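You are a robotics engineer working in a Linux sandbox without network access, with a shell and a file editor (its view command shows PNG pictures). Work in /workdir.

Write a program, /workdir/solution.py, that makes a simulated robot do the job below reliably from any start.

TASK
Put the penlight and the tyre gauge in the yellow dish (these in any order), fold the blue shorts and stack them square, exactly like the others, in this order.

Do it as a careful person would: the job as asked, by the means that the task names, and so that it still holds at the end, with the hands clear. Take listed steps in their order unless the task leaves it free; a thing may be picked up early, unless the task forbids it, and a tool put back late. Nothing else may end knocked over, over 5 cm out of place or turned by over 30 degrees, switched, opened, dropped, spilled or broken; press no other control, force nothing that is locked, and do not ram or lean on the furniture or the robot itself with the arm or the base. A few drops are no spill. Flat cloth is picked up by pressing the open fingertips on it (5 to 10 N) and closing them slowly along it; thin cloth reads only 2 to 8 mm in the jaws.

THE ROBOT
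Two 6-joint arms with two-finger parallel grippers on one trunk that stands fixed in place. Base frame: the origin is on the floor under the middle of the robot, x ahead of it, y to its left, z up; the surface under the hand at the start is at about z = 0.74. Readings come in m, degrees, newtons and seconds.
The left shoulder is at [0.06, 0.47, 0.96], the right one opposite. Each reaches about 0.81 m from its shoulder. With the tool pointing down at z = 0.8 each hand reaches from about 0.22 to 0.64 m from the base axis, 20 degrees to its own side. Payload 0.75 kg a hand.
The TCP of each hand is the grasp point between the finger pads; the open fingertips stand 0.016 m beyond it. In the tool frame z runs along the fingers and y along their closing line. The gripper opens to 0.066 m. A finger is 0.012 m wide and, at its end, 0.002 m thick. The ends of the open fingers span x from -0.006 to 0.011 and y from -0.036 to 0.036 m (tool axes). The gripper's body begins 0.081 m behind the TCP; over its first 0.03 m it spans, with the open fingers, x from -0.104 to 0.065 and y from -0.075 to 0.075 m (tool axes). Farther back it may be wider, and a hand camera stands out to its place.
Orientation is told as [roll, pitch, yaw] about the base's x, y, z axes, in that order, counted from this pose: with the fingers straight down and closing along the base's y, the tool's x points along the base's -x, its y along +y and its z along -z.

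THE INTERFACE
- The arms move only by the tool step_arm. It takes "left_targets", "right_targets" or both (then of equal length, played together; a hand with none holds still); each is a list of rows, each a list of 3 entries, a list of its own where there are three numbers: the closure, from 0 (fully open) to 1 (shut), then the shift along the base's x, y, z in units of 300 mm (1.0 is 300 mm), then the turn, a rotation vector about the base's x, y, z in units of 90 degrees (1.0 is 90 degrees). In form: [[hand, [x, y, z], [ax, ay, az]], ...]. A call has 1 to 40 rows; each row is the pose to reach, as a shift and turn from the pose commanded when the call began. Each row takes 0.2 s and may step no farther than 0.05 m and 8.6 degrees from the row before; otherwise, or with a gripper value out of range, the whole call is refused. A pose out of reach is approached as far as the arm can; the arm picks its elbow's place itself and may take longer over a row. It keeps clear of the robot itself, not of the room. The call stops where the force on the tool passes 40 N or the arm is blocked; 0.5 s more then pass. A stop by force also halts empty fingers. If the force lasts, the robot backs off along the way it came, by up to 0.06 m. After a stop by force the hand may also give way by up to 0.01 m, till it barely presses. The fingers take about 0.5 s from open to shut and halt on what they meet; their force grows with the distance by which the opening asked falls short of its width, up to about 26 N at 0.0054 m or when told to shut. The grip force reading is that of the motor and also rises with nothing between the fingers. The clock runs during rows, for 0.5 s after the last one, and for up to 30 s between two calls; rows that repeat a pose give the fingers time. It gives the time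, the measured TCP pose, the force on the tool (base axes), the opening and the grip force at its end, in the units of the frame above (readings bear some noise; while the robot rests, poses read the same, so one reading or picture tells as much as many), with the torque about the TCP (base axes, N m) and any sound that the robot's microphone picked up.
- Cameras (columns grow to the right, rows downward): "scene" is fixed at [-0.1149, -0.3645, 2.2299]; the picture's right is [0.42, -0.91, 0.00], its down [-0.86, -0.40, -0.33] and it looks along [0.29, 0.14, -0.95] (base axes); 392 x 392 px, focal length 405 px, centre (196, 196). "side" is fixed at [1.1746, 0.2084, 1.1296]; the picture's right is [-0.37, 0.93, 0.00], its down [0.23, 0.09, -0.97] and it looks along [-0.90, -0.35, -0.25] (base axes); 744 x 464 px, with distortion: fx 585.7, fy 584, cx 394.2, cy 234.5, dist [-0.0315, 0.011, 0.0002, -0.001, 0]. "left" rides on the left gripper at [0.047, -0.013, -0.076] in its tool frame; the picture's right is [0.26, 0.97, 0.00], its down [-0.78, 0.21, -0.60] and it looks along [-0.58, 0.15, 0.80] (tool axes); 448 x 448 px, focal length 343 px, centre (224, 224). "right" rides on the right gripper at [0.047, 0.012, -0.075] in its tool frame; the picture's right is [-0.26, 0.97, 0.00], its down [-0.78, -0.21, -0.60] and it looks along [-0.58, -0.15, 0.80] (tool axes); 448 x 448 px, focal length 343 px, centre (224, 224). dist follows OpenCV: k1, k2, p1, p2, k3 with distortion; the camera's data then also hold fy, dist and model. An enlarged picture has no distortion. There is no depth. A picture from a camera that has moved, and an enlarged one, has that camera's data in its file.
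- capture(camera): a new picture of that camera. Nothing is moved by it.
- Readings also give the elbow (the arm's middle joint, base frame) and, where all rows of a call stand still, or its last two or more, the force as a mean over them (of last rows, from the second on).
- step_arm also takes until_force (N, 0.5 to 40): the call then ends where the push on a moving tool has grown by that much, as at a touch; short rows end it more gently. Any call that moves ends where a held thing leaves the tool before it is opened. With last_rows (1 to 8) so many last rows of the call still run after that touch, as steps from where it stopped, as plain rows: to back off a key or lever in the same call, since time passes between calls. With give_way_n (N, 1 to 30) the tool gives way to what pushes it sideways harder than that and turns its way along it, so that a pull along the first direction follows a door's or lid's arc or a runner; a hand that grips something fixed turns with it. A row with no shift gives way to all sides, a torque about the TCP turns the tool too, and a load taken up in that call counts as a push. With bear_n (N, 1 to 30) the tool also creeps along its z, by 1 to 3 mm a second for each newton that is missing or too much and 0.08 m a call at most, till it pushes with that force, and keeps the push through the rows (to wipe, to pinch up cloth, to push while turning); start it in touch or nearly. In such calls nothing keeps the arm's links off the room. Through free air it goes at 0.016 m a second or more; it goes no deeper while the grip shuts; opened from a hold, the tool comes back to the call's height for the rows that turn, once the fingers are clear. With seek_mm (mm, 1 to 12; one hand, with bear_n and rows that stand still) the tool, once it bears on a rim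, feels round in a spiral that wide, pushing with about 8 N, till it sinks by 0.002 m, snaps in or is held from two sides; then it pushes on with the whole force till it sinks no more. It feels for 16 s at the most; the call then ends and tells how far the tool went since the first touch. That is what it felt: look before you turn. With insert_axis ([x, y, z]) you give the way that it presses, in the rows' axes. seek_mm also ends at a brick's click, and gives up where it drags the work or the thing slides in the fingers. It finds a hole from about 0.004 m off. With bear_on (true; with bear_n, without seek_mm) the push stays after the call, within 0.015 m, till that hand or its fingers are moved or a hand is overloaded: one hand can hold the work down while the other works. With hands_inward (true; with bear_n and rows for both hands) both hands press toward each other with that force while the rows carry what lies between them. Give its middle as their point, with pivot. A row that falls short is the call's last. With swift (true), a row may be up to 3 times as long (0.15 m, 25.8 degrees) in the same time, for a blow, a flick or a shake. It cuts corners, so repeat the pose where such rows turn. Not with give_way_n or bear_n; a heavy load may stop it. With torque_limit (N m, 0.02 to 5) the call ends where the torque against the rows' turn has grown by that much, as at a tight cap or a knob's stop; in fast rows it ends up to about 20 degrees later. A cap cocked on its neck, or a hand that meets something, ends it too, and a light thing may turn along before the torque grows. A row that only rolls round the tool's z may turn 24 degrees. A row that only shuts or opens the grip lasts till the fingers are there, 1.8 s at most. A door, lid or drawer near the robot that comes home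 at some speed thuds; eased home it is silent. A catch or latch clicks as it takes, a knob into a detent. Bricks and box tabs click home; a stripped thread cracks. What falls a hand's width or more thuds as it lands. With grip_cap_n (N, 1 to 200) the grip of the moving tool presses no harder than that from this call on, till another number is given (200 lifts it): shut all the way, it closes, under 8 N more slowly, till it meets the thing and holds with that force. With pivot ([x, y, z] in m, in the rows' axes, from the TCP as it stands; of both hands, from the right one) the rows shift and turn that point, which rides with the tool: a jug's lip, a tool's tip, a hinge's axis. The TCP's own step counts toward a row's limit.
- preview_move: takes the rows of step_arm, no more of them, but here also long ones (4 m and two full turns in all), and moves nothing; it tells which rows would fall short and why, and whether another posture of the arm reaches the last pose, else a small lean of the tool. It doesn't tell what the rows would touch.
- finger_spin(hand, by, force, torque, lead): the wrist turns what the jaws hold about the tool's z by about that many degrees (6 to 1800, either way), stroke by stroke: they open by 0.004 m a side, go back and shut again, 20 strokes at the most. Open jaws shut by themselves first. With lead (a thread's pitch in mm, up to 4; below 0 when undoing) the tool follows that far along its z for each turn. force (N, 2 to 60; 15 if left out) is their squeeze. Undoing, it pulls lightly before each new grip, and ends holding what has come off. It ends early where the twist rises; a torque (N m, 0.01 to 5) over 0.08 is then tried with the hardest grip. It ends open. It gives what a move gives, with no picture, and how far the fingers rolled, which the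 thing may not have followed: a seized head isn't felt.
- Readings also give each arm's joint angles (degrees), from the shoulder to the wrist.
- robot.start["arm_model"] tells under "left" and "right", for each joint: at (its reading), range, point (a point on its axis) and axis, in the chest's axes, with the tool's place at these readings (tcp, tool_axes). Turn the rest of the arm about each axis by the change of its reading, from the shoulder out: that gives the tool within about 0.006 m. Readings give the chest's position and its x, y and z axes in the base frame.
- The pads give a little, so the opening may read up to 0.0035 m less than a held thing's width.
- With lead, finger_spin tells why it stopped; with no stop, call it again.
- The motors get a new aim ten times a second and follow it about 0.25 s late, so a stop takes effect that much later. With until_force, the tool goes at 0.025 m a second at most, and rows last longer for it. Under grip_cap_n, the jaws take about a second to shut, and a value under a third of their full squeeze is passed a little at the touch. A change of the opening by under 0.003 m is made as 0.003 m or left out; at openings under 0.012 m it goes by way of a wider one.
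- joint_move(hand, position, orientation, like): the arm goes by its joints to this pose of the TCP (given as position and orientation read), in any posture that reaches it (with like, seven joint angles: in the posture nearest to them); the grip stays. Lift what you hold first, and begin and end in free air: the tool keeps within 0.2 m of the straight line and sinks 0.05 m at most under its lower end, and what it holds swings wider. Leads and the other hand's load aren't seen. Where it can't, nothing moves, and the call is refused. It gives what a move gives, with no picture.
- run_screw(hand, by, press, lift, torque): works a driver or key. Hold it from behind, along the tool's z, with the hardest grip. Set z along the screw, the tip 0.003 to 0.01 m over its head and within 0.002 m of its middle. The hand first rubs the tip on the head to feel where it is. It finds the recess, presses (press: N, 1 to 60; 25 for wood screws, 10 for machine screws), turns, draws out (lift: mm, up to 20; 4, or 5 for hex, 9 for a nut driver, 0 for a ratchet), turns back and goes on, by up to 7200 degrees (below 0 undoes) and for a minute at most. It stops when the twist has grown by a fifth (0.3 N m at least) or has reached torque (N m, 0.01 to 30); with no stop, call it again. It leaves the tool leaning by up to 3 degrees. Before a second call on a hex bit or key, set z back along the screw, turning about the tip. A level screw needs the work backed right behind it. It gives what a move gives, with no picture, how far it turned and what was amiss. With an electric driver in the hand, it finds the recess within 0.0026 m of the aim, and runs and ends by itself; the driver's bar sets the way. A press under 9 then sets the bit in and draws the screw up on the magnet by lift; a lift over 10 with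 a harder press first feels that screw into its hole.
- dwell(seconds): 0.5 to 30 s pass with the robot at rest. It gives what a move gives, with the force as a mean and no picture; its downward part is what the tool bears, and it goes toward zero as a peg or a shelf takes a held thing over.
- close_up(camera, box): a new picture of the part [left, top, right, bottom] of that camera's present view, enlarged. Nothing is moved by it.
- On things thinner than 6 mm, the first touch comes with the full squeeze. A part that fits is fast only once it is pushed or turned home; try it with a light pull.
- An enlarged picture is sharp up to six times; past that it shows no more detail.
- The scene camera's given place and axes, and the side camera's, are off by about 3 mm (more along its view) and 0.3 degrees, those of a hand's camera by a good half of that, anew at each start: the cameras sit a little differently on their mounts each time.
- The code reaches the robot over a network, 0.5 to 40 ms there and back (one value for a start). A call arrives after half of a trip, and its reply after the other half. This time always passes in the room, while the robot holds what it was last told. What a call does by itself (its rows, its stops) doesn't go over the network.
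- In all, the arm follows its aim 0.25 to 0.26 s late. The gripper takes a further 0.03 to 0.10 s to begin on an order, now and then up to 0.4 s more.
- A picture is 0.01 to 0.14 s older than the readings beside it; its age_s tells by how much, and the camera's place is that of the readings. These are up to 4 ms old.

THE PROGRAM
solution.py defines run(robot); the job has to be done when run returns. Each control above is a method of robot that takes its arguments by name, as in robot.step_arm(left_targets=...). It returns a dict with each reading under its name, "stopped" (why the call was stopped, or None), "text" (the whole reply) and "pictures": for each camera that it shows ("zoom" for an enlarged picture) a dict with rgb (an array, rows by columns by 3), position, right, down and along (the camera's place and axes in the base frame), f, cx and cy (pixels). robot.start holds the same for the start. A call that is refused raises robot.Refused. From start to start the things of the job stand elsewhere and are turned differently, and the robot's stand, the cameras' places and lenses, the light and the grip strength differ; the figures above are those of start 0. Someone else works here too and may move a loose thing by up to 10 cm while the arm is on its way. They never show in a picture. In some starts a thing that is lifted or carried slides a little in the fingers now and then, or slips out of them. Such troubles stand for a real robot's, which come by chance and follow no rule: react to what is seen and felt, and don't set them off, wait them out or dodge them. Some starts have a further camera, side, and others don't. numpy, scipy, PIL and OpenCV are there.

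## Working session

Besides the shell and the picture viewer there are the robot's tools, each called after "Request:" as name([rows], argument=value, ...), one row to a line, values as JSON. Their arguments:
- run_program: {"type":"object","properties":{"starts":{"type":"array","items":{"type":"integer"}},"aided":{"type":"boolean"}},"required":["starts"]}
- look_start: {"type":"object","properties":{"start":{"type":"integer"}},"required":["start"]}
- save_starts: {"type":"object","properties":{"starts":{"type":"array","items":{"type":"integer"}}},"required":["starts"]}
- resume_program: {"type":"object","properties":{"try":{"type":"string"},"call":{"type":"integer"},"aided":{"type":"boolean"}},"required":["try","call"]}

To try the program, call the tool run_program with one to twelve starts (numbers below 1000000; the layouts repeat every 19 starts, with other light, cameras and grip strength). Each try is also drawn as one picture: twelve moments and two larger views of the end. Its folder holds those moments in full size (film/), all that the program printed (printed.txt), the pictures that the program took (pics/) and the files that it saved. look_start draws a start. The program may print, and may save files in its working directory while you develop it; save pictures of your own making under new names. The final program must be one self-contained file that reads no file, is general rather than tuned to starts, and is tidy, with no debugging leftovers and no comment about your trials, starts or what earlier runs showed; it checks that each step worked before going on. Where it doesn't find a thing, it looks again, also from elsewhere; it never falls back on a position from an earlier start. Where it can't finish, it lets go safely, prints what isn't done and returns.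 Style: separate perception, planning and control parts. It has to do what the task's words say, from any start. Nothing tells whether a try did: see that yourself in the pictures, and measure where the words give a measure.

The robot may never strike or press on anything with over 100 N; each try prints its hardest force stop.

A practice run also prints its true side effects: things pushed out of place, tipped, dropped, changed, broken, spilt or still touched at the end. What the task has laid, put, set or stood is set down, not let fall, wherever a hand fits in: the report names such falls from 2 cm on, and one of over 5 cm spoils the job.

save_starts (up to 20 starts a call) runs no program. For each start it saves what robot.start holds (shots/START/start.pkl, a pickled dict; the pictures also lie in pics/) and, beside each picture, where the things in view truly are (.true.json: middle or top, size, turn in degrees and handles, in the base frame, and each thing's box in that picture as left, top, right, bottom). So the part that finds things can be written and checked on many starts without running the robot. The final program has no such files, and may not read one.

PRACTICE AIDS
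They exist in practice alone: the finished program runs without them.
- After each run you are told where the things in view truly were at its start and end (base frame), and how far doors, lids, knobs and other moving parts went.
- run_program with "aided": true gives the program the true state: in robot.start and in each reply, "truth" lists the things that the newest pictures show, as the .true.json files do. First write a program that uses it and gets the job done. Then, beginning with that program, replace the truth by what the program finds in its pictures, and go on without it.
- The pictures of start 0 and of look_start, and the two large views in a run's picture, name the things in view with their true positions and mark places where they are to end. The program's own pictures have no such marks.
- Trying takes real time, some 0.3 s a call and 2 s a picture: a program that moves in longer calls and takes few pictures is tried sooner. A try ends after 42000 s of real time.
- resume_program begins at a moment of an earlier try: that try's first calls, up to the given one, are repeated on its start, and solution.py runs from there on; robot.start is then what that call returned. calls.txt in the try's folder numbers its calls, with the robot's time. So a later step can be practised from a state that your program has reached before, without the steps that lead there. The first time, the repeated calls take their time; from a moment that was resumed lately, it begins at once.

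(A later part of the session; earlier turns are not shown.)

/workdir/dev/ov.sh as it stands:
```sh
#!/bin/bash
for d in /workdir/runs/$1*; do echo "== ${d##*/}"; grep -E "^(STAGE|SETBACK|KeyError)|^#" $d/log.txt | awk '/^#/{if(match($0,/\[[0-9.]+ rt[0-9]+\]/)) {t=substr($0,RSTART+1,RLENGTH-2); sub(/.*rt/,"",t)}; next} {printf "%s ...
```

Request:
run_program(starts=[247,248,249,251,252,254,255,256,259,260,263,265], aided=true)

```text
start 247: the program ran to its end; ended at 644 s after 393 calls; force stops 0; side effects: work shorts is still touched; picture: runs/038_start247/film.png
truly, at the start (base frame, m): penlight middle [0.282, 0.1, 0.751], turned -90.0 degrees; yellow dish inside top [0.32, -0.67, 0.744], turned -90.0 degrees; tyre gauge middle [0.343, 0.278, 0.749], turned -22.0 degrees; blue shorts middle [0.521, 0.103, 0.777], its own corners (two of the hem, then the upper outer ends) [[0.509, 0.058, 0.745], [0.639, 0.064, 0.745], [0.64, 0.168, 0.75], [0.493, 0.197, 0.746]], the middle of its top edge [0.597, 0.122, 0.745], 18% lying open; grey laundry tray middle [0.542, 0.109, 0.762], turned -1.0 degrees
truly, at the end (base frame, m): penlight middle [0.302, -0.678, 0.755], turned -85.0 degrees; yellow dish inside top [0.32, -0.67, 0.744], turned -90.0 degrees; tyre gauge middle [0.338, -0.672, 0.753], turned -85.0 degrees; blue shorts middle [0.377, -0.033, 1.083], its own corners (two of the hem, then the upper outer ends) [[0.38, 0.044, 0.794], [0.38, -0.044, 1.481], [0.341, 0.021, 1.041], [0.383, -0.067, 0.845]], the middle of its top edge [0.463, -0.034, 0.944], 9% lying open; yellow dish middle [0.32, -0.67, 0.752], turned -90.0 degrees
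ERR KeyError('dev cap')

start 248: the program ran to its end; ended at 667 s after 438 calls; force stops 0; side effects: work shorts pile was pushed out of place; work shorts is still touched; picture: runs/038_start248/film.png
truly, at the start (base frame, m): penlight middle [0.301, 0.319, 0.751], turned 115.0 degrees; yellow dish inside top [0.27, -0.32, 0.744], turned -90.0 degrees; tyre gauge middle [0.29, 0.574, 0.749], turned 156.0 degrees; blue shorts middle [0.513, 0.505, 0.777], its own corners (two of the hem, then the upper outer ends) [[0.5, 0.46, 0.745], [0.63, 0.462, 0.745], [0.635, 0.566, 0.75], [0.488, 0.6, 0.746]], the middle of its top edge [0.59, 0.521, 0.745], 18% lying open; folded blue shorts middle [0.534, -0.274, 0.764], turned -92.0 degrees; grey laundry tray middle [0.534, 0.51, 0.762], turned -3.0 degrees; folded blue shorts middle [0.525, -0.272, 0.748], turned -95.0 degrees; yellow dish middle [0.27, -0.32, 0.752], turned -90.0 degrees
truly, at the end (base frame, m): penlight middle [0.255, -0.307, 0.755], turned 74.0 degrees; tyre gauge middle [0.21, -0.068, 0.749], turned 91.0 degrees; blue shorts middle [0.39, -0.107, 0.782], its own corners (two of the hem, then the upper outer ends) [[0.506, -0.244, 0.79], [0.534, -0.099, 0.773], [0.486, -0.12, 0.825], [0.549, -0.111, 0.794]], the middle of its top edge [0.498, 0.013, 0.792], 31% lying open; yellow dish middle [0.27, -0.32, 0.752], turned -90.0 degrees; folded blue shorts middle [0.428, -0.114, 0.764], turned -67.0 degrees; folded blue shorts middle [0.413, -0.102, 0.748], turned -70.0 degrees
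Not done: the tyre gauge is not in the dish (the tyre gauge does not get into the dish).
ERR KeyError('dev cap')

start 249: the program ran to its end; ended at 610 s after 391 calls; force stops 0; side effects: work shorts is still touched; picture: runs/038_start249/film.png
truly, at the start (base frame, m): penlight middle [0.461, 0.478, 0.751], turned 80.0 degrees; yellow dish inside top [0.42, -0.37, 0.744], turned -90.0 degrees; tyre gauge middle [0.398, 0.481, 0.749], turned -108.0 degrees; blue shorts middle [0.644, 0.416, 0.777], its own corners (two of the hem, then the upper outer ends) [[0.632, 0.371, 0.745], [0.762, 0.376, 0.745], [0.764, 0.48, 0.75], [0.617, 0.51, 0.746]], the middle of its top edge [0.72, 0.434, 0.745], 18% lying open
truly, at the end (base frame, m): penlight middle [0.399, -0.361, 0.755], turned 84.0 degrees; yellow dish inside top [0.42, -0.37, 0.744], turned -90.0 degrees; tyre gauge middle [0.431, -0.375, 0.753], turned -96.0 degrees; blue shorts middle [0.45, 0.006, 1.097], its own corners (two of the hem, then the upper outer ends) [[0.426, -0.105, 0.873], [0.457, 0.186, 0.889], [0.489, 0.145, 1.324], [0.494, -0.132, 1.315]], the middle of its top edge [0.508, 0.013, 1.218], 14% lying open
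ERR KeyError('dev cap')

start 251: the program ran to its end; ended at 625 s after 407 calls; force stops 0; side effects: work shorts is still touched; picture: runs/038_start251/film.png
truly, at the start (base frame, m): penlight middle [0.353, 0.516, 0.751], turned 118.0 degrees; yellow dish inside top [0.37, -0.42, 0.744], turned -90.0 degrees; tyre gauge middle [0.527, 0.224, 0.749], turned -26.0 degrees; blue shorts middle [0.59, 0.456, 0.777], its own corners (two of the hem, then the upper outer ends) [[0.587, 0.41, 0.745], [0.714, 0.441, 0.745], [0.694, 0.544, 0.75], [0.544, 0.543, 0.746]], the middle of its top edge [0.661, 0.489, 0.745], 18% lying open; grey laundry tray middle [0.609, 0.466, 0.762], turned 10.0 degrees
truly, at the end (base frame, m): penlight middle [0.34, -0.401, 0.755], turned 93.0 degrees; yellow dish inside top [0.365, -0.419, 0.744], turned -89.0 degrees; tyre gauge middle [0.375, -0.414, 0.753], turned -86.0 degrees; blue shorts middle [0.493, 0.079, 0.755], its own corners (two of the hem, then the upper outer ends) [[0.336, -0.153, 0.741], [0.314, 0.337, 0.753], [0.691, 0.213, 0.744], [0.693, -0.042, 0.75]], the middle of its top edge [0.67, 0.091, 0.804], 67% lying open
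ERR KeyError('dev cap')

start 252: the program ran to its end; ended at 654 s after 440 calls; force stops 0; side effects: work shorts pile was pushed out of place; work shorts is still touched; picture: runs/038_start252/film.png
truly, at the start (base frame, m): penlight middle [0.288, 0.385, 0.751], turned 64.0 degrees; yellow dish inside top [0.27, -0.42, 0.744], turned -90.0 degrees; tyre gauge middle [0.374, 0.292, 0.749], turned 168.0 degrees; blue shorts middle [0.468, 0.465, 0.777], its own corners (two of the hem, then the upper outer ends) [[0.458, 0.42, 0.745], [0.588, 0.431, 0.745], [0.585, 0.535, 0.75], [0.437, 0.558, 0.746]], the middle of its top edge [0.543, 0.487, 0.745], 18% lying open; grey laundry tray middle [0.489, 0.472, 0.762], turned 1.0 degrees; folded blue shorts middle [0.504, -0.313, 0.764], turned -65.0 degrees; folded blue shorts middle [0.487, -0.301, 0.748], turned -68.0 degrees
truly, at the end (base frame, m): penlight middle [0.252, -0.419, 0.755], turned 83.0 degrees; yellow dish inside top [0.27, -0.42, 0.744], turned -90.0 degrees; tyre gauge middle [0.286, -0.421, 0.753], turned 87.0 degrees; blue shorts middle [0.352, 0.217, 0.75], its own corners (two of the hem, then the upper outer ends) [[0.393, 0.05, 0.742], [0.417, 0.089, 0.751], [0.508, 0.21, 0.743], [0.502, 0.162, 0.756]], the middle of its top edge [0.497, 0.34, 0.763], 30% lying open; grey laundry tray middle [0.48, 0.542, 0.762], turned -3.0 degrees; yellow dish middle [0.27, -0.42, 0.752], turned -90.0 degrees
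ERR KeyError('dev cap')

start 254: the program ran to its end; ended at 599 s after 379 calls; force stops 1, the hardest at 40 N; side effects: work shorts pile was pushed out of place; work shorts is still touched; picture: runs/038_start254/film.png
truly, at the start (base frame, m): penlight middle [0.384, 0.471, 0.751], turned -126.0 degrees; yellow dish inside top [0.37, -0.52, 0.744], turned -90.0 degrees; tyre gauge middle [0.381, 0.287, 0.749], turned 149.0 degrees; blue shorts middle [0.6, 0.296, 0.777], its own corners (two of the hem, then the upper outer ends) [[0.58, 0.254, 0.745], [0.709, 0.236, 0.745], [0.73, 0.338, 0.75], [0.59, 0.394, 0.746]], the middle of its top edge [0.678, 0.3, 0.745], 18% lying open; grey laundry tray middle [0.621, 0.298, 0.762], turned -12.0 degrees
truly, at the end (base frame, m): penlight middle [0.348, -0.532, 0.755], turned -87.0 degrees; yellow dish inside top [0.37, -0.52, 0.744], turned -90.0 degrees; tyre gauge middle [0.382, -0.516, 0.753], turned 88.0 degrees; blue shorts middle [0.414, -0.147, 0.782], its own corners (two of the hem, then the upper outer ends) [[0.478, -0.298, 0.801], [0.477, -0.294, 0.775], [0.536, -0.135, 0.815], [0.582, -0.169, 0.794]], the middle of its top edge [0.554, -0.011, 0.799], 30% lying open; folded blue shorts middle [0.437, -0.145, 0.764], turned -75.0 degrees; folded blue shorts middle [0.429, -0.14, 0.748], turned -78.0 degrees; yellow dish middle [0.37, -0.52, 0.752], turned -90.0 degrees
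ERR KeyError('dev cap')

start 255: the program ran to its end; ended at 646 s after 421 calls; force stops 1, the hardest at 40 N; side effects: work shorts is still touched; picture: runs/038_start255/film.png
truly, at the start (base frame, m): penlight middle [0.439, 0.425, 0.751], turned 111.0 degrees; yellow dish inside top [0.42, -0.37, 0.744], turned -90.0 degrees; tyre gauge middle [0.399, 0.305, 0.749], turned 105.0 degrees; blue shorts middle [0.621, 0.473, 0.777], its own corners (two of the hem, then the upper outer ends) [[0.609, 0.428, 0.745], [0.74, 0.432, 0.745], [0.742, 0.537, 0.75], [0.594, 0.567, 0.746]], the middle of its top edge [0.697, 0.49, 0.745], 18% lying open
truly, at the end (base frame, m): penlight middle [0.394, -0.34, 0.755], turned 86.0 degrees; tyre gauge middle [0.429, -0.343, 0.753], turned 86.0 degrees; blue shorts middle [0.447, -0.006, 1.096], its own corners (two of the hem, then the upper outer ends) [[0.448, -0.184, 0.872], [0.382, 0.197, 0.875], [0.499, 0.133, 1.297], [0.495, -0.141, 1.324]], the middle of its top edge [0.524, -0.011, 1.211], 17% lying open
ERR KeyError('dev cap')

start 256: the program ran to its end; ended at 597 s after 408 calls; force stops 0; side effects: none; picture: runs/038_start256/film.png
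truly, at the start (base frame, m): penlight middle [0.248, 0.442, 0.751], turned -69.0 degrees; yellow dish inside top [0.27, -0.42, 0.744], turned -90.0 degrees; tyre gauge middle [0.27, 0.209, 0.749], turned -80.0 degrees; blue shorts middle [0.475, 0.473, 0.777], its own corners (two of the hem, then the upper outer ends) [[0.458, 0.43, 0.745], [0.588, 0.419, 0.745], [0.603, 0.522, 0.75], [0.46, 0.57, 0.746]], the middle of its top edge [0.553, 0.482, 0.745], 18% lying open; yellow dish middle [0.27, -0.42, 0.752], turned -90.0 degrees; folded blue shorts middle [0.497, -0.328, 0.764], turned -109.0 degrees; folded blue shorts middle [0.5, -0.315, 0.748], turned -111.0 degrees; grey laundry tray middle [0.497, 0.476, 0.762], turned -9.0 degrees
truly, at the end (base frame, m): penlight middle [0.252, -0.417, 0.755], turned -104.0 degrees; yellow dish inside top [0.271, -0.42, 0.744], turned -91.0 degrees; tyre gauge middle [0.287, -0.421, 0.753], turned -90.0 degrees; blue shorts middle [0.471, -0.306, 0.782], its own corners (two of the hem, then the upper outer ends) [[0.54, -0.46, 0.785], [0.472, -0.465, 0.785], [0.604, -0.387, 0.807], [0.604, -0.38, 0.786]], the middle of its top edge [0.647, -0.226, 0.793], 31% lying open; yellow dish middle [0.271, -0.42, 0.752], turned -91.0 degrees

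start 259: the program ran to its end; ended at 590 s after 384 calls; force stops 0; side effects: work shorts pile was pushed out of place; work shorts is still touched; picture: runs/038_start259/film.png
truly, at the start (base frame, m): penlight middle [0.296, 0.483, 0.751], turned 156.0 degrees; yellow dish inside top [0.32, -0.47, 0.744], turned -90.0 degrees; tyre gauge middle [0.33, 0.408, 0.749], turned -32.0 degrees; blue shorts middle [0.556, 0.4, 0.777], its own corners (two of the hem, then the upper outer ends) [[0.535, 0.359, 0.745], [0.663, 0.337, 0.745], [0.686, 0.439, 0.75], [0.548, 0.498, 0.746]], the middle of its top edge [0.634, 0.402, 0.745], 18% lying open
truly, at the end (base frame, m): penlight middle [0.302, -0.462, 0.755], turned 80.0 degrees; yellow dish inside top [0.32, -0.47, 0.744], turned -90.0 degrees; tyre gauge middle [0.336, -0.471, 0.753], turned -91.0 degrees; blue shorts middle [0.509, -0.136, 0.997], its own corners (two of the hem, then the upper outer ends) [[0.505, -0.23, 0.877], [0.56, -0.234, 0.92], [0.547, -0.221, 0.889], [0.579, -0.204, 0.897]], the middle of its top edge [0.522, -0.054, 0.847], 9% lying open; folded blue shorts middle [0.42, -0.151, 0.764], turned -76.0 degrees; folded blue shorts middle [0.414, -0.146, 0.748], turned -79.0 degrees
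ERR KeyError('dev cap')

start 260: the program ran to its end; ended at 655 s after 424 calls; force stops 0; side effects: work shorts pile was pushed out of place; work shorts is still touched; picture: runs/038_start260/film.png
truly, at the start (base frame, m): penlight middle [0.425, 0.517, 0.751], turned -106.0 degrees; yellow dish inside top [0.42, -0.37, 0.744], turned -90.0 degrees; tyre gauge middle [0.37, 0.393, 0.749], turned 66.0 degrees; blue shorts middle [0.624, 0.47, 0.777], its own corners (two of the hem, then the upper outer ends) [[0.609, 0.426, 0.745], [0.74, 0.422, 0.745], [0.748, 0.526, 0.75], [0.603, 0.566, 0.746]], the middle of its top edge [0.701, 0.483, 0.745], 18% lying open; grey laundry tray middle [0.645, 0.475, 0.762], turned -6.0 degrees
truly, at the end (base frame, m): penlight middle [0.397, -0.374, 0.755], turned -87.0 degrees; yellow dish inside top [0.42, -0.37, 0.744], turned -90.0 degrees; tyre gauge middle [0.431, -0.356, 0.753], turned 90.0 degrees; blue shorts middle [0.521, 0.083, 0.751], its own corners (two of the hem, then the upper outer ends) [[0.395, 0.364, 0.756], [0.406, -0.166, 0.741], [0.68, -0.094, 0.75], [0.663, 0.258, 0.757]], the middle of its top edge [0.676, 0.085, 0.743], 56% lying open
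ERR KeyError('dev cap')

start 263: the program ran to its end; ended at 545 s after 370 calls; force stops 0; side effects: none; picture: runs/038_start263/film.png
truly, at the start (base frame, m): penlight middle [0.319, 0.287, 0.751], turned 78.0 degrees; yellow dish inside top [0.32, -0.47, 0.744], turned -90.0 degrees; tyre gauge middle [0.319, 0.458, 0.749], turned 155.0 degrees; blue shorts middle [0.55, 0.32, 0.777], its own corners (two of the hem, then the upper outer ends) [[0.558, 0.274, 0.745], [0.674, 0.333, 0.745], [0.632, 0.429, 0.75], [0.486, 0.394, 0.746]], the middle of its top edge [0.612, 0.368, 0.745], 18% lying open; grey laundry tray middle [0.567, 0.334, 0.762], turned 23.0 degrees
truly, at the end (base frame, m): penlight middle [0.298, -0.459, 0.755], turned 94.0 degrees; yellow dish inside top [0.32, -0.47, 0.744], turned -90.0 degrees; tyre gauge middle [0.331, -0.461, 0.753], turned 93.0 degrees; blue shorts middle [0.526, -0.496, 0.783], its own corners (two of the hem, then the upper outer ends) [[0.602, -0.673, 0.771], [0.61, -0.639, 0.774], [0.647, -0.499, 0.818], [0.687, -0.52, 0.794]], the middle of its top edge [0.655, -0.362, 0.785], 30% lying open; yellow dish middle [0.32, -0.47, 0.752], turned -90.0 degrees

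start 265: the program ran to its end; ended at 570 s after 381 calls; force stops 1, the hardest at 45 N; side effects: none; picture: runs/038_start265/film.png
truly, at the start (base frame, m): penlight middle [0.245, 0.14, 0.751], turned 156.0 degrees; yellow dish inside top [0.27, -0.62, 0.744], turned -90.0 degrees; tyre gauge middle [0.244, 0.372, 0.749], turned 61.0 degrees; blue shorts middle [0.448, 0.265, 0.777], its own corners (two of the hem, then the upper outer ends) [[0.432, 0.221, 0.745], [0.563, 0.217, 0.745], [0.572, 0.321, 0.75], [0.427, 0.361, 0.746]], the middle of its top edge [0.525, 0.278, 0.745], 18% lying open; grey laundry tray middle [0.469, 0.269, 0.762], turned -6.0 degrees
truly, at the end (base frame, m): penlight middle [0.25, -0.61, 0.755], turned 104.0 degrees; yellow dish inside top [0.271, -0.62, 0.744], turned -90.0 degrees; tyre gauge middle [0.289, -0.612, 0.753], turned 94.0 degrees; blue shorts middle [0.587, -0.613, 0.783], its own corners (two of the hem, then the upper outer ends) [[0.601, -0.788, 0.779], [0.572, -0.79, 0.775], [0.704, -0.684, 0.814], [0.714, -0.693, 0.786]], the middle of its top edge [0.764, -0.533, 0.783], 31% lying open; yellow dish middle [0.271, -0.62, 0.752], turned -90.0 degrees
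```

```bash
cd /workdir; dev/ov.sh 038 2>&1 | cut -c1-700; for d in runs/038*; do echo $d; grep -E "SETBACK|measure_strip|measure_pack|measure_overhang|= correction" $d/log.txt | cut -c1-120; done
```

```text
== 038_start247
room(252) corner(320) tail(391) trail(870) trail(1613) drawin(1752) ends(1886) endedFalse(1886) retake(1886) retaken(1949) tail(1949) trail(2178) trail(2468) tail(2792) trail(3004) tail(3269) trail(3490) trail(3770) drawin(3900) ends(4064) endedFalse(4064) retake(4064) retaken(4155) tail(4155) trail(5362) tail(5608) trail(6098) !!waistband_is_not_found_(6602) corner(6602) tail(6602) trail(6906) drawin(7132) ends(7334) endedFalse(7334) retake(7334) retaken(7426) tail(7426) 'devcap'(8012) 
== 038_start248
!!tyre_gauge_does_not_get(201) room(205) corner(313) tail(386) trail(846) trail(1421) drawin(1709) ends(1848) endedTrue(2203) hung(2203) lay(2203) flat(2364) line(3400) halved(3639) packed(4401) fetched(5547) stacked(6899) back(6903) stacked(7881) back(7891) 'devcap'(8014) 
== 038_start249
room(130) corner(277) tail(627) trail(1009) trail(1570) drawin(1757) ends(1882) endedTrue(2223) hung(2223) lay(2223) flat(2385) line(2948) halved(3185) packed(4447) !!shorts_are_not_folded_neatly(4630) corner(4630) retake(4630) retaken(4844) tail(4844) trail(5866) tail(6439) trail(6701) trail(7206) drawin(7400) ends(7661) 'devcap'(8003) 
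== 038_start251
room(130) corner(269) tail(324) trail(860) trail(1739) drawin(1853) ends(2028) endedTrue(2397) hung(2397) lay(2397) flat(2510) line(3188) halved(3411) packed(4145) !!shorts_are_not_folded_neatly(4360) corner(4360) retake(4360) retaken(4933) tail(4933) trail(5484) trail(6016) drawin(6354) ends(6668) endedTrue(7038) hung(7038) lay(7038) flat(7202) 'devcap'(8029) 
== 038_start252
room(138) corner(279) tail(356) trail(809) trail(1307) drawin(1585) ends(1743) endedTrue(1998) hung(1998) lay(1998) flat(2241) line(2886) halved(3064) !!shorts_are_not_halved_neatly(3068) corner(3068) retake(3068) retaken(3132) tail(3132) trail(3471) trail(3749) drawin(3893) ends(4029) endedTrue(4426) hung(4426) lay(4426) flat(4704) line(6056) halved(6487) packed(7401) 'devcap'(8071) 
== 038_start254
room(131) corner(279) tail(873) trail(1499) trail(1896) drawin(2168) ends(2354) endedFalse(2354) retake(2354) retaken(2456) tail(2456) trail(2786) drawin(2917) ends(3048) endedTrue(3274) hung(3274) lay(3274) flat(3391) line(3858) halved(4072) packed(5314) fetched(6428) stacked(7501) back(7514) 'devcap'(8004) 
== 038_start255
room(154) corner(255) tail(308) trail(761) trail(1315) drawin(1582) ends(1751) endedTrue(2215) hung(2215) lay(2215) flat(2344) line(3604) halved(3831) packed(5102) !!shorts_are_not_folded_neatly(5317) corner(5317) retake(5317) retaken(5700) tail(5700) trail(6657) trail(7207) drawin(7473) ends(7703) 'devcap'(8073) 
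== 038_start256
room(286) corner(346) tail(426) trail(911) trail(1384) drawin(1634) ends(1789) endedTrue(1983) hung(1983) lay(1983) flat(2246) line(2917) halved(3118) packed(3920) fetched(5092) stacked(6323) square(6343) push(6343) pushed(6772) end(6785) 
== 038_start259
room(144) corner(309) tail(612) trail(2042) tail(2302) trail(2504) drawin(2650) ends(2770) endedTrue(3000) hung(3000) lay(3000) flat(3126) line(3728) halved(3947) packed(5010) fetched(6290) stacked(7421) back(7447) 'devcap'(8102) 
== 038_start260
room(128) corner(296) tail(364) trail(776) trail(1386) drawin(1644) ends(1797) endedTrue(2061) hung(2061) lay(2061) flat(2302) line(3522) halved(3763) !!shorts_are_not_halved_neatly(3772) corner(3772) retake(3772) retaken(3833) tail(3833) trail(4414) tail(4916) trail(5331) tail(5735) trail(6271) trail(6883) drawin(7086) ends(7252) endedTrue(7682) hung(7682) lay(7682) flat(7928) 'devcap'(8043) 
== 038_start263
room(123) corner(306) tail(524) trail(1058) trail(1640) drawin(1785) ends(1907) endedTrue(2285) hung(2285) lay(2285) flat(2404) line(2983) halved(3176) packed(3708) fetched(4483) stacked(5538) square(5548) push(5548) pushed(5804) end(5820) 
== 038_start265
room(300) corner(433) tail(578) trail(980) trail(1501) drawin(1739) ends(1867) endedTrue(2131) hung(2131) lay(2131) flat(2343) line(2873) halved(3084) packed(3652) fetched(4600) stacked(5856) square(5866) push(5866) pushed(6130) end(6147) 
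runs/038_start247
SETBACK the waistband is not found
runs/038_start248
SETBACK the tyre gauge does not get into the dish
   = measure_strip (F([0.268 0.243] -97.9), 0.007)
   = measure_pack (Box(F([0.382 0.206] 11.0) 0.270x0.309), 0.009)
   = measure_overhang [[-0.001, -0.005], [-0.004, 0.024]]
   = correction [0.005, -0.013]
   = measure_overhang [[0.006, 0.004], [-0.008, 0.015]]
   = correction [0.006, -0.005]
runs/038_start249
   = measure_strip (F([0.353 0.234] -93.5), 0.006)
   = measure_pack (Box(F([0.47  0.214] 12.0) 0.288x0.284), 0.010)
SETBACK the shorts are not folded neatly
runs/038_start251
   = measure_strip (F([0.32  0.249] -94.2), 0.005)
   = measure_pack (Box(F([0.428 0.228] 0.0) 0.252x0.325), 0.012)
SETBACK the shorts are not folded neatly
runs/038_start252
   = measure_strip (F([0.257 0.261] -87.5), 0.021)
SETBACK the shorts are not halved neatly
   = measure_strip (F([0.267 0.234] -95.8), 0.004)
   = measure_pack (Box(F([0.382 0.187] 2.0) 0.265x0.318), 0.010)
runs/038_start254
   = measure_strip (F([0.323 0.22 ] -91.8), 0.005)
   = measure_pack (Box(F([0.454 0.192] 10.0) 0.293x0.304), 0.007)
   = measure_overhang [[0.025, 0.005], [0.011, 0.0]]
   = correction [0.007, 0.005]
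runs/038_start255
   = measure_strip (F([0.36  0.254] -95.4), 0.004)
   = measure_pack (Box(F([0.465 0.238] 10.0) 0.287x0.284), 0.009)
SETBACK the shorts are not folded neatly
runs/038_start256
   = measure_strip (F([0.267 0.25 ] -96.1), 0.004)
   = measure_pack (Box(F([0.378 0.189] 5.0) 0.281x0.306), 0.007)
   = measure_overhang [[0.008, -0.01], [-0.008, 0.002]]
   = correction None
runs/038_start259
   = measure_strip (F([0.273 0.23 ] -94.3), 0.003)
   = measure_pack (Box(F([0.394 0.194] 2.5) 0.266x0.297), 0.004)
   = measure_overhang [[0.022, 0.003], [-0.001, 0.0]]
   = correction [0.013, 0.004]
runs/038_start260
   = measure_strip (F([0.351 0.238] -91.9), 0.017)
SETBACK the shorts are not halved neatly
runs/038_start263
   = measure_strip (F([0.264 0.228] -90.9), 0.004)
   = measure_pack (Box(F([0.394 0.197] 6.5) 0.275x0.316), 0.009)
   = measure_overhang [[0.008, 0.007], [-0.003, 0.0]]
   = correction None
runs/038_start265
   = measure_strip (F([0.265 0.248] -95.7), 0.004)
   = measure_pack (Box(F([0.364 0.216] 5.5) 0.270x0.324), 0.009)
   = measure_overhang [[-0.002, 0.004], [-0.005, 0.003]]
   = correction None
```

```bash
cd /workdir; python3 dev/t_att.py 038 215; grep -n -E "tyre gauge|set_down|push|lay_in|carry" runs/038_start248/log.txt | sed -n 1,70p | cut -c1-170
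```

```text
248 263 neck [0.655 0.081] CDx [0.665 0.662] hems [[0.29, 0.061], [0.294, 0.115]] W [('0.613', '0.0048')] H [('0.293', '0.1', '0.002'), ('0.293', '0.085', '0.0031'), ('0.294', '0.082', '0.004')] gaps 2 span ['0.424'] | (F([0.268 0.243] -97.9), 0.007) |  11.0) 0.270x0.309), 0.009)
249 202 neck [0.665 0.098] CDx [0.672 0.66 ] hems [[0.356, 0.033], [0.356, 0.105]] W [('0.611', '0.0067')] H [('0.377', '0.06', '0.008')] gaps 2 span ['0.421'] | (F([0.353 0.234] -93.5), 0.006) |  12.0) 0.288x0.284), 0.010)
251 205 neck [0.664 0.082] CDx [0.676 0.658] hems [[0.308, 0.043], [0.312, 0.117]] W [('0.615', '0.0055')] H [('0.332', '0.046', '0.0043')] gaps 2 span ['0.444'] | (F([0.32  0.249] -94.2), 0.005) |  0.0) 0.252x0.325), 0.012)
251 380 neck [0.669 0.082] CDx [0.665 0.673] hems [[0.312, 0.053], [0.304, 0.127]] W [('0.621', '0.0048')] H [] gaps 1 span [] | None | None
252 229 neck [0.646 0.078] CDx [0.657 0.654] hems [[0.282, 0.047], [0.29, 0.123]] W [('0.596', '0.0045')] H [('0.295', '0.106', '0.0035')] gaps 2 span ['0.426'] | (F([0.257 0.261] -87.5), 0.021) | None
252 352 neck [0.664 0.081] CDx [0.669 0.659] hems [[0.308, 0.041], [0.31, 0.143]] W [('0.621', '0.0048')] H [('0.328', '0.081', '0.0035')] gaps 3 span ['0.42'] | (F([0.267 0.234] -95.8), 0.004) |  2.0) 0.265x0.318), 0.010)
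254 265 neck [0.658 0.086] CDx [0.669 0.667] hems [[0.314, 0.063], [0.316, 0.119]] W [('0.609', '0.0043')] H [('0.333', '0.081', '0.0038')] gaps 1 span ['0.393'] | (F([0.323 0.22 ] -91.8), 0.005) |  10.0) 0.293x0.304), 0.007)
255 210 neck [0.653 0.093] CDx [0.673 0.653] hems [[0.36, 0.039], [0.356, 0.113]] W [('0.603', '0.0059')] H [('0.371', '0.085', '0.0025'), ('0.377', '0.061', '0.0043')] gaps 5 span ['0.423'] | (F([0.36  0.254] -95.4), 0.004) |  10.0) 0.287x0.284), 0.009)
256 212 neck [0.664 0.084] CDx [0.664 0.661] hems [[0.29, 0.051], [0.29, 0.117]] W [('0.604', '0.0046')] H [('0.297', '0.071', '0.0043')] gaps 2 span ['0.423'] | (F([0.267 0.25 ] -96.1), 0.004) |  5.0) 0.281x0.306), 0.007)
259 257 neck [0.667 0.078] CDx [0.67  0.663] hems [[0.302, 0.057], [0.302, 0.129]] W [('0.617', '0.0057')] H [('0.314', '0.091', '0.0042')] gaps 2 span ['0.413'] | (F([0.273 0.23 ] -94.3), 0.003) |  2.5) 0.266x0.297), 0.004)
260 204 neck [0.648 0.073] CDx [0.661 0.664] hems [[0.36, 0.069], [0.366, 0.121]] W [('0.608', '0.0051')] H [('0.376', '0.08', '0.0026'), ('0.381', '0.086', '0.0026'), ('0.381', '0.082', '0.0026'), ('0.371', '0.084', '0.0042')] gaps 2 span ['0.422'] | (F([0.351 0.238] -91.9), 0.017) | None
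260 420 neck [0.67 0.09] CDx [0.68  0.657] hems [[0.386, 0.029], [0.364, 0.133]] W [] H [] gaps 0 span [] | None | None
263 201 neck [0.657 0.081] CDx [0.669 0.67 ] hems [[0.288, 0.075], [0.3, 0.131]] W [('0.605', '0.0045')] H [('0.312', '0.093', '0.0035')] gaps 2 span ['0.378'] | (F([0.264 0.228] -90.9), 0.004) |  6.5) 0.275x0.316), 0.009)
265 210 neck [0.67 0.09] CDx [0.669 0.671] hems [[0.284, 0.047], [0.286, 0.125]] W [('0.615', '0.0048')] H [('0.303', '0.066', '0.0035')] gaps 2 span ['0.418'] | (F([0.265 0.248] -95.7), 0.004) |  5.5) 0.270x0.324), 0.009)
15:   = find_thing tyre gauge Box(F([0.3   0.569] -23.6) 0.069x0.035)
27:#21 [20.5 rt27] set_down<put_in_dish | l [ 0.279 -0.016  0.798] e[ 0  4 -3] F[-2  4  0] o0.0229 g26 y-90 t1
28:#22 [21.2 rt28] lower<set_down | l [ 0.279 -0.021  0.794] e[ 0  4 -3] F[-2  6  0] o0.0229 g26 y-90 t1
29:#23 [22.4 rt30] lower<set_down | l [ 0.28  -0.022  0.768] e[0 2 0] F[0 0 1] o0.0229 g26 y-90 t1
30:#24 [23.1 rt31] lower<set_down | l [ 0.279 -0.021  0.762] e[0 1 0] F[ 0 -1  1] o0.0229 g26 y-90 t1
31:#25 [23.9 rt32] lower<set_down | l [ 0.279 -0.019  0.759] e[0 2 1] F[ 1 -1  0] o0.0229 g26 y-90 t1
32:#26 [24.8 rt33] let_go<set_down | l [ 0.279 -0.019  0.759] e[0 2 0] F[0 0 1] o0.0477 g0 y-90 t1
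40:   = find_thing tyre gauge Box(F([0.3   0.569] -23.5) 0.069x0.035)
52:#42 [45.7 rt55] carry_to_dish<lay_in | r [ 0.253 -0.191  0.803] e[-4 -4  2] F[ 2  3 -2] o0.0235 g26 y80 t13
55:#44 [46.5 rt57] carry_to_dish<lay_in | r [ 0.253 -0.191  0.803] e[-4 -5  2] F[ 3  4 -3] o0.0235 g26 y80 t13
56:#45 [48.2 rt59] carry_to_dish<lay_in | r [ 0.253 -0.318  0.809] e[-4 -2  8] F[ 2  3 -1] o0.0235 g26 y80 t12
59:#47 [49.0 rt61] lower<lay_in | r [ 0.256 -0.316  0.807] e[ 0  0 16] F[1 2 1] o0.0235 g26 y80 t11
60:#48 [49.8 rt62] lower<lay_in | r [ 0.254 -0.317  0.8  ] e[ 1 -1 16] F[0 2 1] o0.0235 g26 y80 t11
61:#49 [50.9 rt63] lower<lay_in | r [ 0.253 -0.315  0.769] e[ 1  1 15] F[ 1 -1  4] o0.0235 g26 y80 t11
62:#50 [51.7 rt64] lower<lay_in | r [ 0.252 -0.316  0.765] e[ 1  2 15] F[1 2 2] o0.0233 g26 y80 t11
63:#51 [52.6 rt65] let_go<lay_in | r [ 0.251 -0.318  0.763] e[ 0  0 14] F[0 0 1] o0.0315 g0 y80 t11
71:   = find_thing tyre gauge Box(F([0.3   0.569] -24.4) 0.069x0.035)
73:   = find_thing tyre gauge Box(F([0.3   0.569] -23.5) 0.069x0.035)
80:   = find_thing tyre gauge Box(F([0.29  0.571] -24.0) 0.068x0.028)
87:#68 [71.4 rt85] set_down<put_in_dish | l [ 0.279 -0.016  0.799] e[ 0  5 -2] F[-2  5  0] o0.0249 g26 y-90 t4
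88:#69 [72.2 rt86] lower<set_down | l [ 0.28  -0.021  0.793] e[ 1  5 -3] F[-2  5  0] o0.0249 g26 y-90 t4
89:#70 [73.3 rt87] lower<set_down | l [ 0.28  -0.023  0.767] e[2 3 1] F[0 1 0] o0.0249 g26 y-90 t4
90:#71 [74.0 rt88] lower<set_down | l [ 0.279 -0.022  0.761] e[2 2 0] F[ 1 -1  0] o0.0249 g26 y-90 t4
91:#72 [74.8 rt89] lower<set_down | l [ 0.279 -0.021  0.759] e[1 3 0] F[0 0 0] o0.0249 g26 y-90 t4
92:#73 [75.7 rt90] let_go<set_down | l [ 0.278 -0.02   0.757] e[ 0  3 -1] F[0 0 2] o0.0499 g0 y-90 t4
96:   = find_thing tyre gauge Box(F([ 0.279 -0.027] -90.0) 0.068x0.028)
103:   = find_thing tyre gauge Box(F([ 0.274 -0.026] -87.0) 0.069x0.027)
114:   = find_thing tyre gauge Box(F([ 0.215 -0.074] -90.0) 0.068x0.028)
119:#93 [106.4 rt120] approach<push | r [ 0.194 -0.081  0.85 ] e[-1 -4 12] F[ 0 -1  1] o0.0079 g0 y67 t41
120:#94 [107.1 rt121] lower<push | r [ 0.195 -0.08   0.841] e[-1 -7 35] F[ 1 -1  1] o0.0079 g0 y67 t41
123:#95 [107.8 rt122] lower<push | r [ 0.195 -0.08   0.841] e[-1 -3 78] F[-1 -2  0] o0.0079 g0 y67 t41
126:#96 [108.6 rt122] lower<push | r [ 0.195 -0.08   0.841] e[-1 -3 17] F[ 0 -2  2] o0.0079 g0 y67 t41
129:#97 [109.9 rt124] push<put_in_dish | r [ 0.267 -0.077  0.838] e[-5 -3 14] F[-4 -4  0] o0.0079 g0 y67 t41
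130:#98 [110.7 rt124] push<put_in_dish | r [ 0.276 -0.076  0.834] e[-5 -2 14] F[-4 -4  0] o0.0079 g0 y67 t41
131:#99 [111.4 rt125] push<put_in_dish | r [ 0.244 -0.078  0.831] e[-1 -4  1] F[ 3  4 -2] o0.0079 g0 y67 t42
132:#100 [112.5 rt126] withdraw<push | r [ 0.297 -0.093  0.914] e[-5 -3 -4] F[ 0 -1 -2] o0.0079 g0 y66 t43
135:   = find_thing tyre gauge Box(F([ 0.215 -0.074] 87.1) 0.069x0.029)
140:#105 [122.8 rt135] approach<push | r [ 0.195 -0.08   0.857] e[ 1 -1 19] F[2 0 0] o0.0079 g0 y68 t40
141:#106 [123.5 rt136] lower<push | r [ 0.195 -0.08   0.846] e[ 2 -1 46] F[1 2 2] o0.0079 g0 y68 t40
144:#107 [124.3 rt136] lower<push | r [ 0.195 -0.08   0.846] e[ 0 -1 83] F[0 1 2] o0.0079 g0 y68 t40
147:#108 [125.0 rt137] lower<push | r [ 0.194 -0.08   0.845] e[ 0 -1  5] F[0 0 0] o0.0079 g0 y68 t40
150:#109 [126.4 rt138] push<put_in_dish | r [ 0.264 -0.081  0.841] e[-6 -2  2] F[-3 -3  1] o0.0079 g0 y68 t40
151:#110 [127.1 rt139] push<put_in_dish | r [ 0.274 -0.08   0.836] e[-6 -3  0] F[-4 -2  1] o0.0079 g0 y67 t40
152:#111 [127.9 rt140] push<put_in_dish | r [ 0.242 -0.081  0.833] e[ -2  -4 -12] F[ 3  3 -2] o0.0079 g0 y67 t40
153:#112 [129.0 rt141] withdraw<push | r [ 0.288 -0.108  0.92 ] e[ -6  -1 -15] F[-2  0 -2] o0.0079 g0 y67 t41
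156:   = find_thing tyre gauge Box(F([ 0.215 -0.074] -90.0) 0.070x0.028)
161:#117 [139.2 rt150] approach<push | r [ 0.195 -0.08   0.846] e[ 1 -1  8] F[1 1 2] o0.0079 g0 y68 t40
162:#118 [140.0 rt151] lower<push | r [ 0.195 -0.08   0.845] e[ 1 -1 34] F[1 0 0] o0.0079 g0 y68 t40
165:#119 [140.7 rt151] lower<push | r [ 0.194 -0.08   0.845] e[ 0 -1 81] F[1 2 2] o0.0079 g0 y68 t40
168:#120 [141.5 rt152] lower<push | r [ 0.194 -0.08   0.845] e[ 0 -1  6] F[0 0 2] o0.0079 g0 y68 t40
171:#121 [142.8 rt153] push<put_in_dish | r [ 0.265 -0.08   0.841] e[-5 -2  3] F[-4 -3  1] o0.0079 g0 y68 t40
172:#122 [143.6 rt154] push<put_in_dish | r [ 0.274 -0.079  0.837] e[-5 -2  2] F[-3 -4  1] o0.0079 g0 y68 t40
173:#123 [144.3 rt155] push<put_in_dish | r [ 0.242 -0.081  0.834] e[ -2  -4 -10] F[ 3  3 -2] o0.0079 g0 y67 t40
174:#124 [145.4 rt156] withdraw<push | r [ 0.29  -0.107  0.919] e[ -5  -2 -15] F[-1  0 -2] o0.0079 g0 y67 t41
177:   = find_thing tyre gauge Box(F([ 0.215 -0.074] 87.5) 0.069x0.029)
182:#129 [155.7 rt165] approach<push | r [ 0.194 -0.081  0.844] e[-1 -4  5] F[ 0 -2  2] o0.0079 g0 y67 t40
183:#130 [156.4 rt166] lower<push | r [ 0.194 -0.081  0.841] e[-2 -8 28] F[-1 -1  1] o0.0079 g0 y67 t40
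186:#131 [157.2 rt167] lower<push | r [ 0.194 -0.081  0.841] e[-1 -4 77] F[-1 -2  1] o0.0079 g0 y67 t40
189:#132 [157.9 rt167] lower<push | r [ 0.194 -0.081  0.84 ] e[-1 -4 16] F[-2 -2  2] o0.0079 g0 y67 t40
192:#133 [159.3 rt168] push<put_in_dish | r [ 0.268 -0.075  0.838] e[-4 -2 14] F[-4 -3  1] o0.0079 g0 y67 t40
193:#134 [160.1 rt169] push<put_in_dish | r [ 0.275 -0.077  0.834] e[-4 -3 14] F[-4 -3  1] o0.0079 g0 y67 t40
194:#135 [160.9 rt170] push<put_in_dish | r [ 0.243 -0.079  0.831] e[-1 -5  1] F[4 4 0] o0.0079 g0 y67 t41
195:#136 [162.0 rt171] withdraw<push | r [ 0.295 -0.092  0.915] e[-5 -3 -3] F[-1  0 -3] o0.0079 g0 y67 t42
198:   = find_thing tyre gauge Box(F([ 0.215 -0.074] 87.6) 0.070x0.029)
203:#141 [172.3 rt180] approach<push | r [ 0.196 -0.08   0.857] e[ 1 -1 18] F[1 2 2] o0.0079 g0 y68 t40
204:#142 [173.0 rt181] lower<push | r [ 0.196 -0.079  0.846] e[ 2 -1 46] F[2 1 2] o0.0079 g0 y68 t40
207:#143 [173.8 rt181] lower<push | r [ 0.196 -0.079  0.845] e[ 1  0 82] F[0 1 2] o0.0079 g0 y68 t40
210:#144 [174.5 rt182] lower<push | r [ 0.195 -0.08   0.844] e[0 0 5] F[1 0 2] o0.0079 g0 y68 t40
213:#145 [175.8 rt183] push<put_in_dish | r [ 0.263 -0.081  0.841] e[-6 -2  1] F[-3 -3  0] o0.0079 g0 y68 t40
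214:#146 [176.6 rt184] push<put_in_dish | r [ 0.274 -0.079  0.836] e[-6 -2  1] F[-3 -4  0] o0.0079 g0 y68 t40
```

```bash
cd /workdir; ls -l --time-style=full-iso solution.py runs/038*/film.png runs/038*/log.txt runs/037*/film.png dev/src_037/e_job.py | cut -c24-120; ls -l --time-style=full-iso runs/038_start256 runs/038_start256/pics | head -30 | cut -c24-120; sed -n 96,132p runs/038_start248/log.txt | cut -c1-200
```

```text
t    5283 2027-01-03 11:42:56.022779077 +0000 dev/src_037/e_job.py
t 1031700 1970-01-01 00:00:00.000000000 +0000 runs/037_start228/film.png
t  979916 1970-01-01 00:00:00.000000000 +0000 runs/037_start230/film.png
t  967393 1970-01-01 00:00:00.000000000 +0000 runs/037_start232/film.png
t  972744 1970-01-01 00:00:00.000000000 +0000 runs/037_start234/film.png
t  931869 1970-01-01 00:00:00.000000000 +0000 runs/037_start236/film.png
t 1016956 1970-01-01 00:00:00.000000000 +0000 runs/037_start238/film.png
t  956128 1970-01-01 00:00:00.000000000 +0000 runs/037_start239/film.png
t  991262 1970-01-01 00:00:00.000000000 +0000 runs/037_start241/film.png
t 1020003 1970-01-01 00:00:00.000000000 +0000 runs/037_start242/film.png
t  939183 1970-01-01 00:00:00.000000000 +0000 runs/037_start243/film.png
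t  924133 1970-01-01 00:00:00.000000000 +0000 runs/037_start245/film.png
t  923965 1970-01-01 00:00:00.000000000 +0000 runs/037_start246/film.png
t  993861 1970-01-01 00:00:00.000000000 +0000 runs/038_start247/film.png
t   50432 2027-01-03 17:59:32.873435293 +0000 runs/038_start247/log.txt
t  908216 1970-01-01 00:00:00.000000000 +0000 runs/038_start248/film.png
t   58550 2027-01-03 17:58:49.341433457 +0000 runs/038_start248/log.txt
t 1025528 1970-01-01 00:00:00.000000000 +0000 runs/038_start249/film.png
t   51752 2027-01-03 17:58:37.417432954 +0000 runs/038_start249/log.txt
t  931890 1970-01-01 00:00:00.000000000 +0000 runs/038_start251/film.png
t   53405 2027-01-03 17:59:02.977434032 +0000 runs/038_start251/log.txt
t  916873 1970-01-01 00:00:00.000000000 +0000 runs/038_start252/film.png
t   57534 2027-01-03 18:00:30.629437729 +0000 runs/038_start252/log.txt
t 1039241 1970-01-01 00:00:00.000000000 +0000 runs/038_start254/film.png
t   49042 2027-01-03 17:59:21.369434808 +0000 runs/038_start254/log.txt
t  919474 1970-01-01 00:00:00.000000000 +0000 runs/038_start255/film.png
t   54521 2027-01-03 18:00:32.109437791 +0000 runs/038_start255/log.txt
t  947154 1970-01-01 00:00:00.000000000 +0000 runs/038_start256/film.png
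t   48832 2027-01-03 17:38:24.197381782 +0000 runs/038_start256/log.txt
t  977276 1970-01-01 00:00:00.000000000 +0000 runs/038_start259/film.png
t   49843 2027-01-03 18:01:03.245439105 +0000 runs/038_start259/log.txt
t 1015934 1970-01-01 00:00:00.000000000 +0000 runs/038_start260/film.png
t   55639 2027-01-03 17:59:17.577434648 +0000 runs/038_start260/log.txt
t  986342 1970-01-01 00:00:00.000000000 +0000 runs/038_start263/film.png
t   44863 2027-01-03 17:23:00.513342823 +0000 runs/038_start263/log.txt
t  986549 1970-01-01 00:00:00.000000000 +0000 runs/038_start265/film.png
t   46062 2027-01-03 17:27:46.197354872 +0000 runs/038_start265/log.txt
t  124736 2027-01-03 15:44:09.626427078 +0000 solution.py


t   8327 1970-01-01 00:00:00.000000000 +0000 calls.txt
t   4096 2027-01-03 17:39:05.605383529 +0000 film
t 947154 1970-01-01 00:00:00.000000000 +0000 film.png
t  48832 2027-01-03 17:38:24.197381782 +0000 log.txt
t  12288 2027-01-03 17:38:24.187387608 +0000 pics
t      0 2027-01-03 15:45:15.093365753 +0000 printed.txt
t 124736 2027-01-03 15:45:14.790995517 +0000 solution.py



t    198 1970-01-01 00:00:00.000000000 +0000 000_left.json
t 295502 1970-01-01 00:00:00.000000000 +0000 000_left.png
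t    200 1970-01-01 00:00:00.000000000 +0000 000_right.json
t 270999 1970-01-01 00:00:00.000000000 +0000 000_right.png
t    197 1970-01-01 00:00:00.000000000 +0000 000_scene.json
t 254537 1970-01-01 00:00:00.000000000 +0000 000_scene.png
t    274 1970-01-01 00:00:00.000000000 +0000 000_side.json
t 481740 1970-01-01 00:00:00.000000000 +0000 000_side.png
t    197 1970-01-01 00:00:00.000000000 +0000 002_scene.json
t 249242 1970-01-01 00:00:00.000000000 +0000 002_scene.png
t    197 1970-01-01 00:00:00.000000000 +0000 003_scene.json
t 249423 1970-01-01 00:00:00.000000000 +0000 003_scene.png
t    197 1970-01-01 00:00:00.000000000 +0000 004_scene.json
t 249283 1970-01-01 00:00:00.000000000 +0000 004_scene.png
t    197 1970-01-01 00:00:00.000000000 +0000 005_zoom.json
t 231485 1970-01-01 00:00:00.000000000 +0000 005_zoom.png
t    197 1970-01-01 00:00:00.000000000 +0000 006_scene.json
t 249305 1970-01-01 00:00:00.000000000 +0000 006_scene.png
   = find_thing tyre gauge Box(F([ 0.279 -0.027] -90.0) 0.068x0.028)
#77 close_up scene
   = find_thing dish Box(F([ 0.273 -0.32 ] -90.0) 0.154x0.102)
#78 close_up scene
   = find_thing penlight Box(F([ 0.255 -0.315] 74.1) 0.067x0.027)
#79 [87.5 rt101] hover<pick_up | r [ 0.279 -0.056  0.828] e[-1 -4 12] F[ 0 -1  2] o0.0521 g0 y90 t2
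#80 capture right
   = find_thing tyre gauge Box(F([ 0.274 -0.026] -87.0) 0.069x0.027)
#81 [88.3 rt102] lower<pick_up | r [ 0.272 -0.031  0.788] e[-2 -9  9] F[-1 -4  1] o0.0521 g0 y90 t2
#82 [89.0 rt103] lower<pick_up | r [ 0.275 -0.025  0.79 ] e[-2 -7  8] F[-2 -5  1] o0.0521 g0 y90 t2
#83 [90.2 rt106] lower<pick_up | r [ 0.276 -0.022  0.766] e[ 0 -2 13] F[1 1 1] o0.0521 g0 y90 t2
#84 [90.9 rt106] lower<pick_up | r [ 0.274 -0.025  0.76 ] e[ 0 -1 13] F[1 1 1] o0.0521 g0 y90 t2
#85 [91.7 rt107] lower<pick_up | r [ 0.273 -0.027  0.756] e[-1 -1 13] F[1 1 1] o0.0521 g0 y90 t2
#86 [93.6 rt108] shut<pick_up | r [ 0.273 -0.027  0.754] e[-1 -2 11] F[1 2 8] o0.0 g13 y90 t2
#87 [94.6 rt110] let_go<pick_up | r [ 0.271 -0.027  0.754] e[-4 -1 11] F[-2 -2  9] o0.0075 g0 y90 t2
#88 [95.5 rt110] withdraw<let_go | r [ 0.268 -0.033  0.821] e[ -6  -8 -12] F[ 0 -1 -2] o0.0079 g0 y90 t3
#89 [101.1 rt115] park<look_from_above | r [ 0.11  -0.731  1.005] e[ 0 -1  5] F[ 0 -2  0] o0.0079 g0 y-45 t2
#90 close_up scene
   = find_thing tyre gauge Box(F([ 0.215 -0.074] -90.0) 0.068x0.028)
#91 close_up scene
   = find_thing dish Box(F([ 0.273 -0.32 ] -90.0) 0.154x0.102)
#92 close_up scene
   = find_thing penlight Box(F([ 0.255 -0.315] 73.6) 0.067x0.027)
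#93 [106.4 rt120] approach<push | r [ 0.194 -0.081  0.85 ] e[-1 -4 12] F[ 0 -1  1] o0.0079 g0 y67 t41
#94 [107.1 rt121] lower<push | r [ 0.195 -0.08   0.841] e[-1 -7 35] F[ 1 -1  1] o0.0079 g0 y67 t41
    joints right [53.6, 32.2, 0.0, 97.5, 40.2, 72.6, -33.5]
    >> right hand OOR: row 1 (row 1: the arm would meet the robot's body; short by 0.023 m and 0.0 degrees)
#95 [107.8 rt122] lower<push | r [ 0.195 -0.08   0.841] e[-1 -3 78] F[-1 -2  0] o0.0079 g0 y67 t41
    joints right [53.6, 32.2, 0.0, 97.5, 40.2, 72.6, -33.5]
    >> right hand OOR: row 1 (row 1: the arm would meet the robot's body; short by 0.011 m and 0.0 degrees)
#96 [108.6 rt122] lower<push | r [ 0.195 -0.08   0.841] e[-1 -3 17] F[ 0 -2  2] o0.0079 g0 y67 t41
    joints right [53.6, 32.2, 0.0, 97.5, 40.2, 72.6, -33.5]
    >> right hand OOR: row 1 (row 1: the arm would meet the robot's body; short by 0.007 m and 0.0 degrees)
#97 [109.9 rt124] push<put_in_dish | r [ 0.267 -0.077  0.838] e[-5 -3 14] F[-4 -4  0] o0.0079 g0 y67 t41
#98 [110.7 rt124] push<put_in_dish | r [ 0.276 -0.076  0.834] e[-5 -2 14] F[-4 -4  0] o0.0079 g0 y67 t41
#99 [111.4 rt125] push<put_in_dish | r [ 0.244 -0.078  0.831] e[-1 -4  1] F[ 3  4 -2] o0.0079 g0 y67 t42
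#100 [112.5 rt126] withdraw<push | r [ 0.297 -0.093  0.914] e[-5 -3 -4] F[ 0 -1 -2] o0.0079 g0 y66 t43
```

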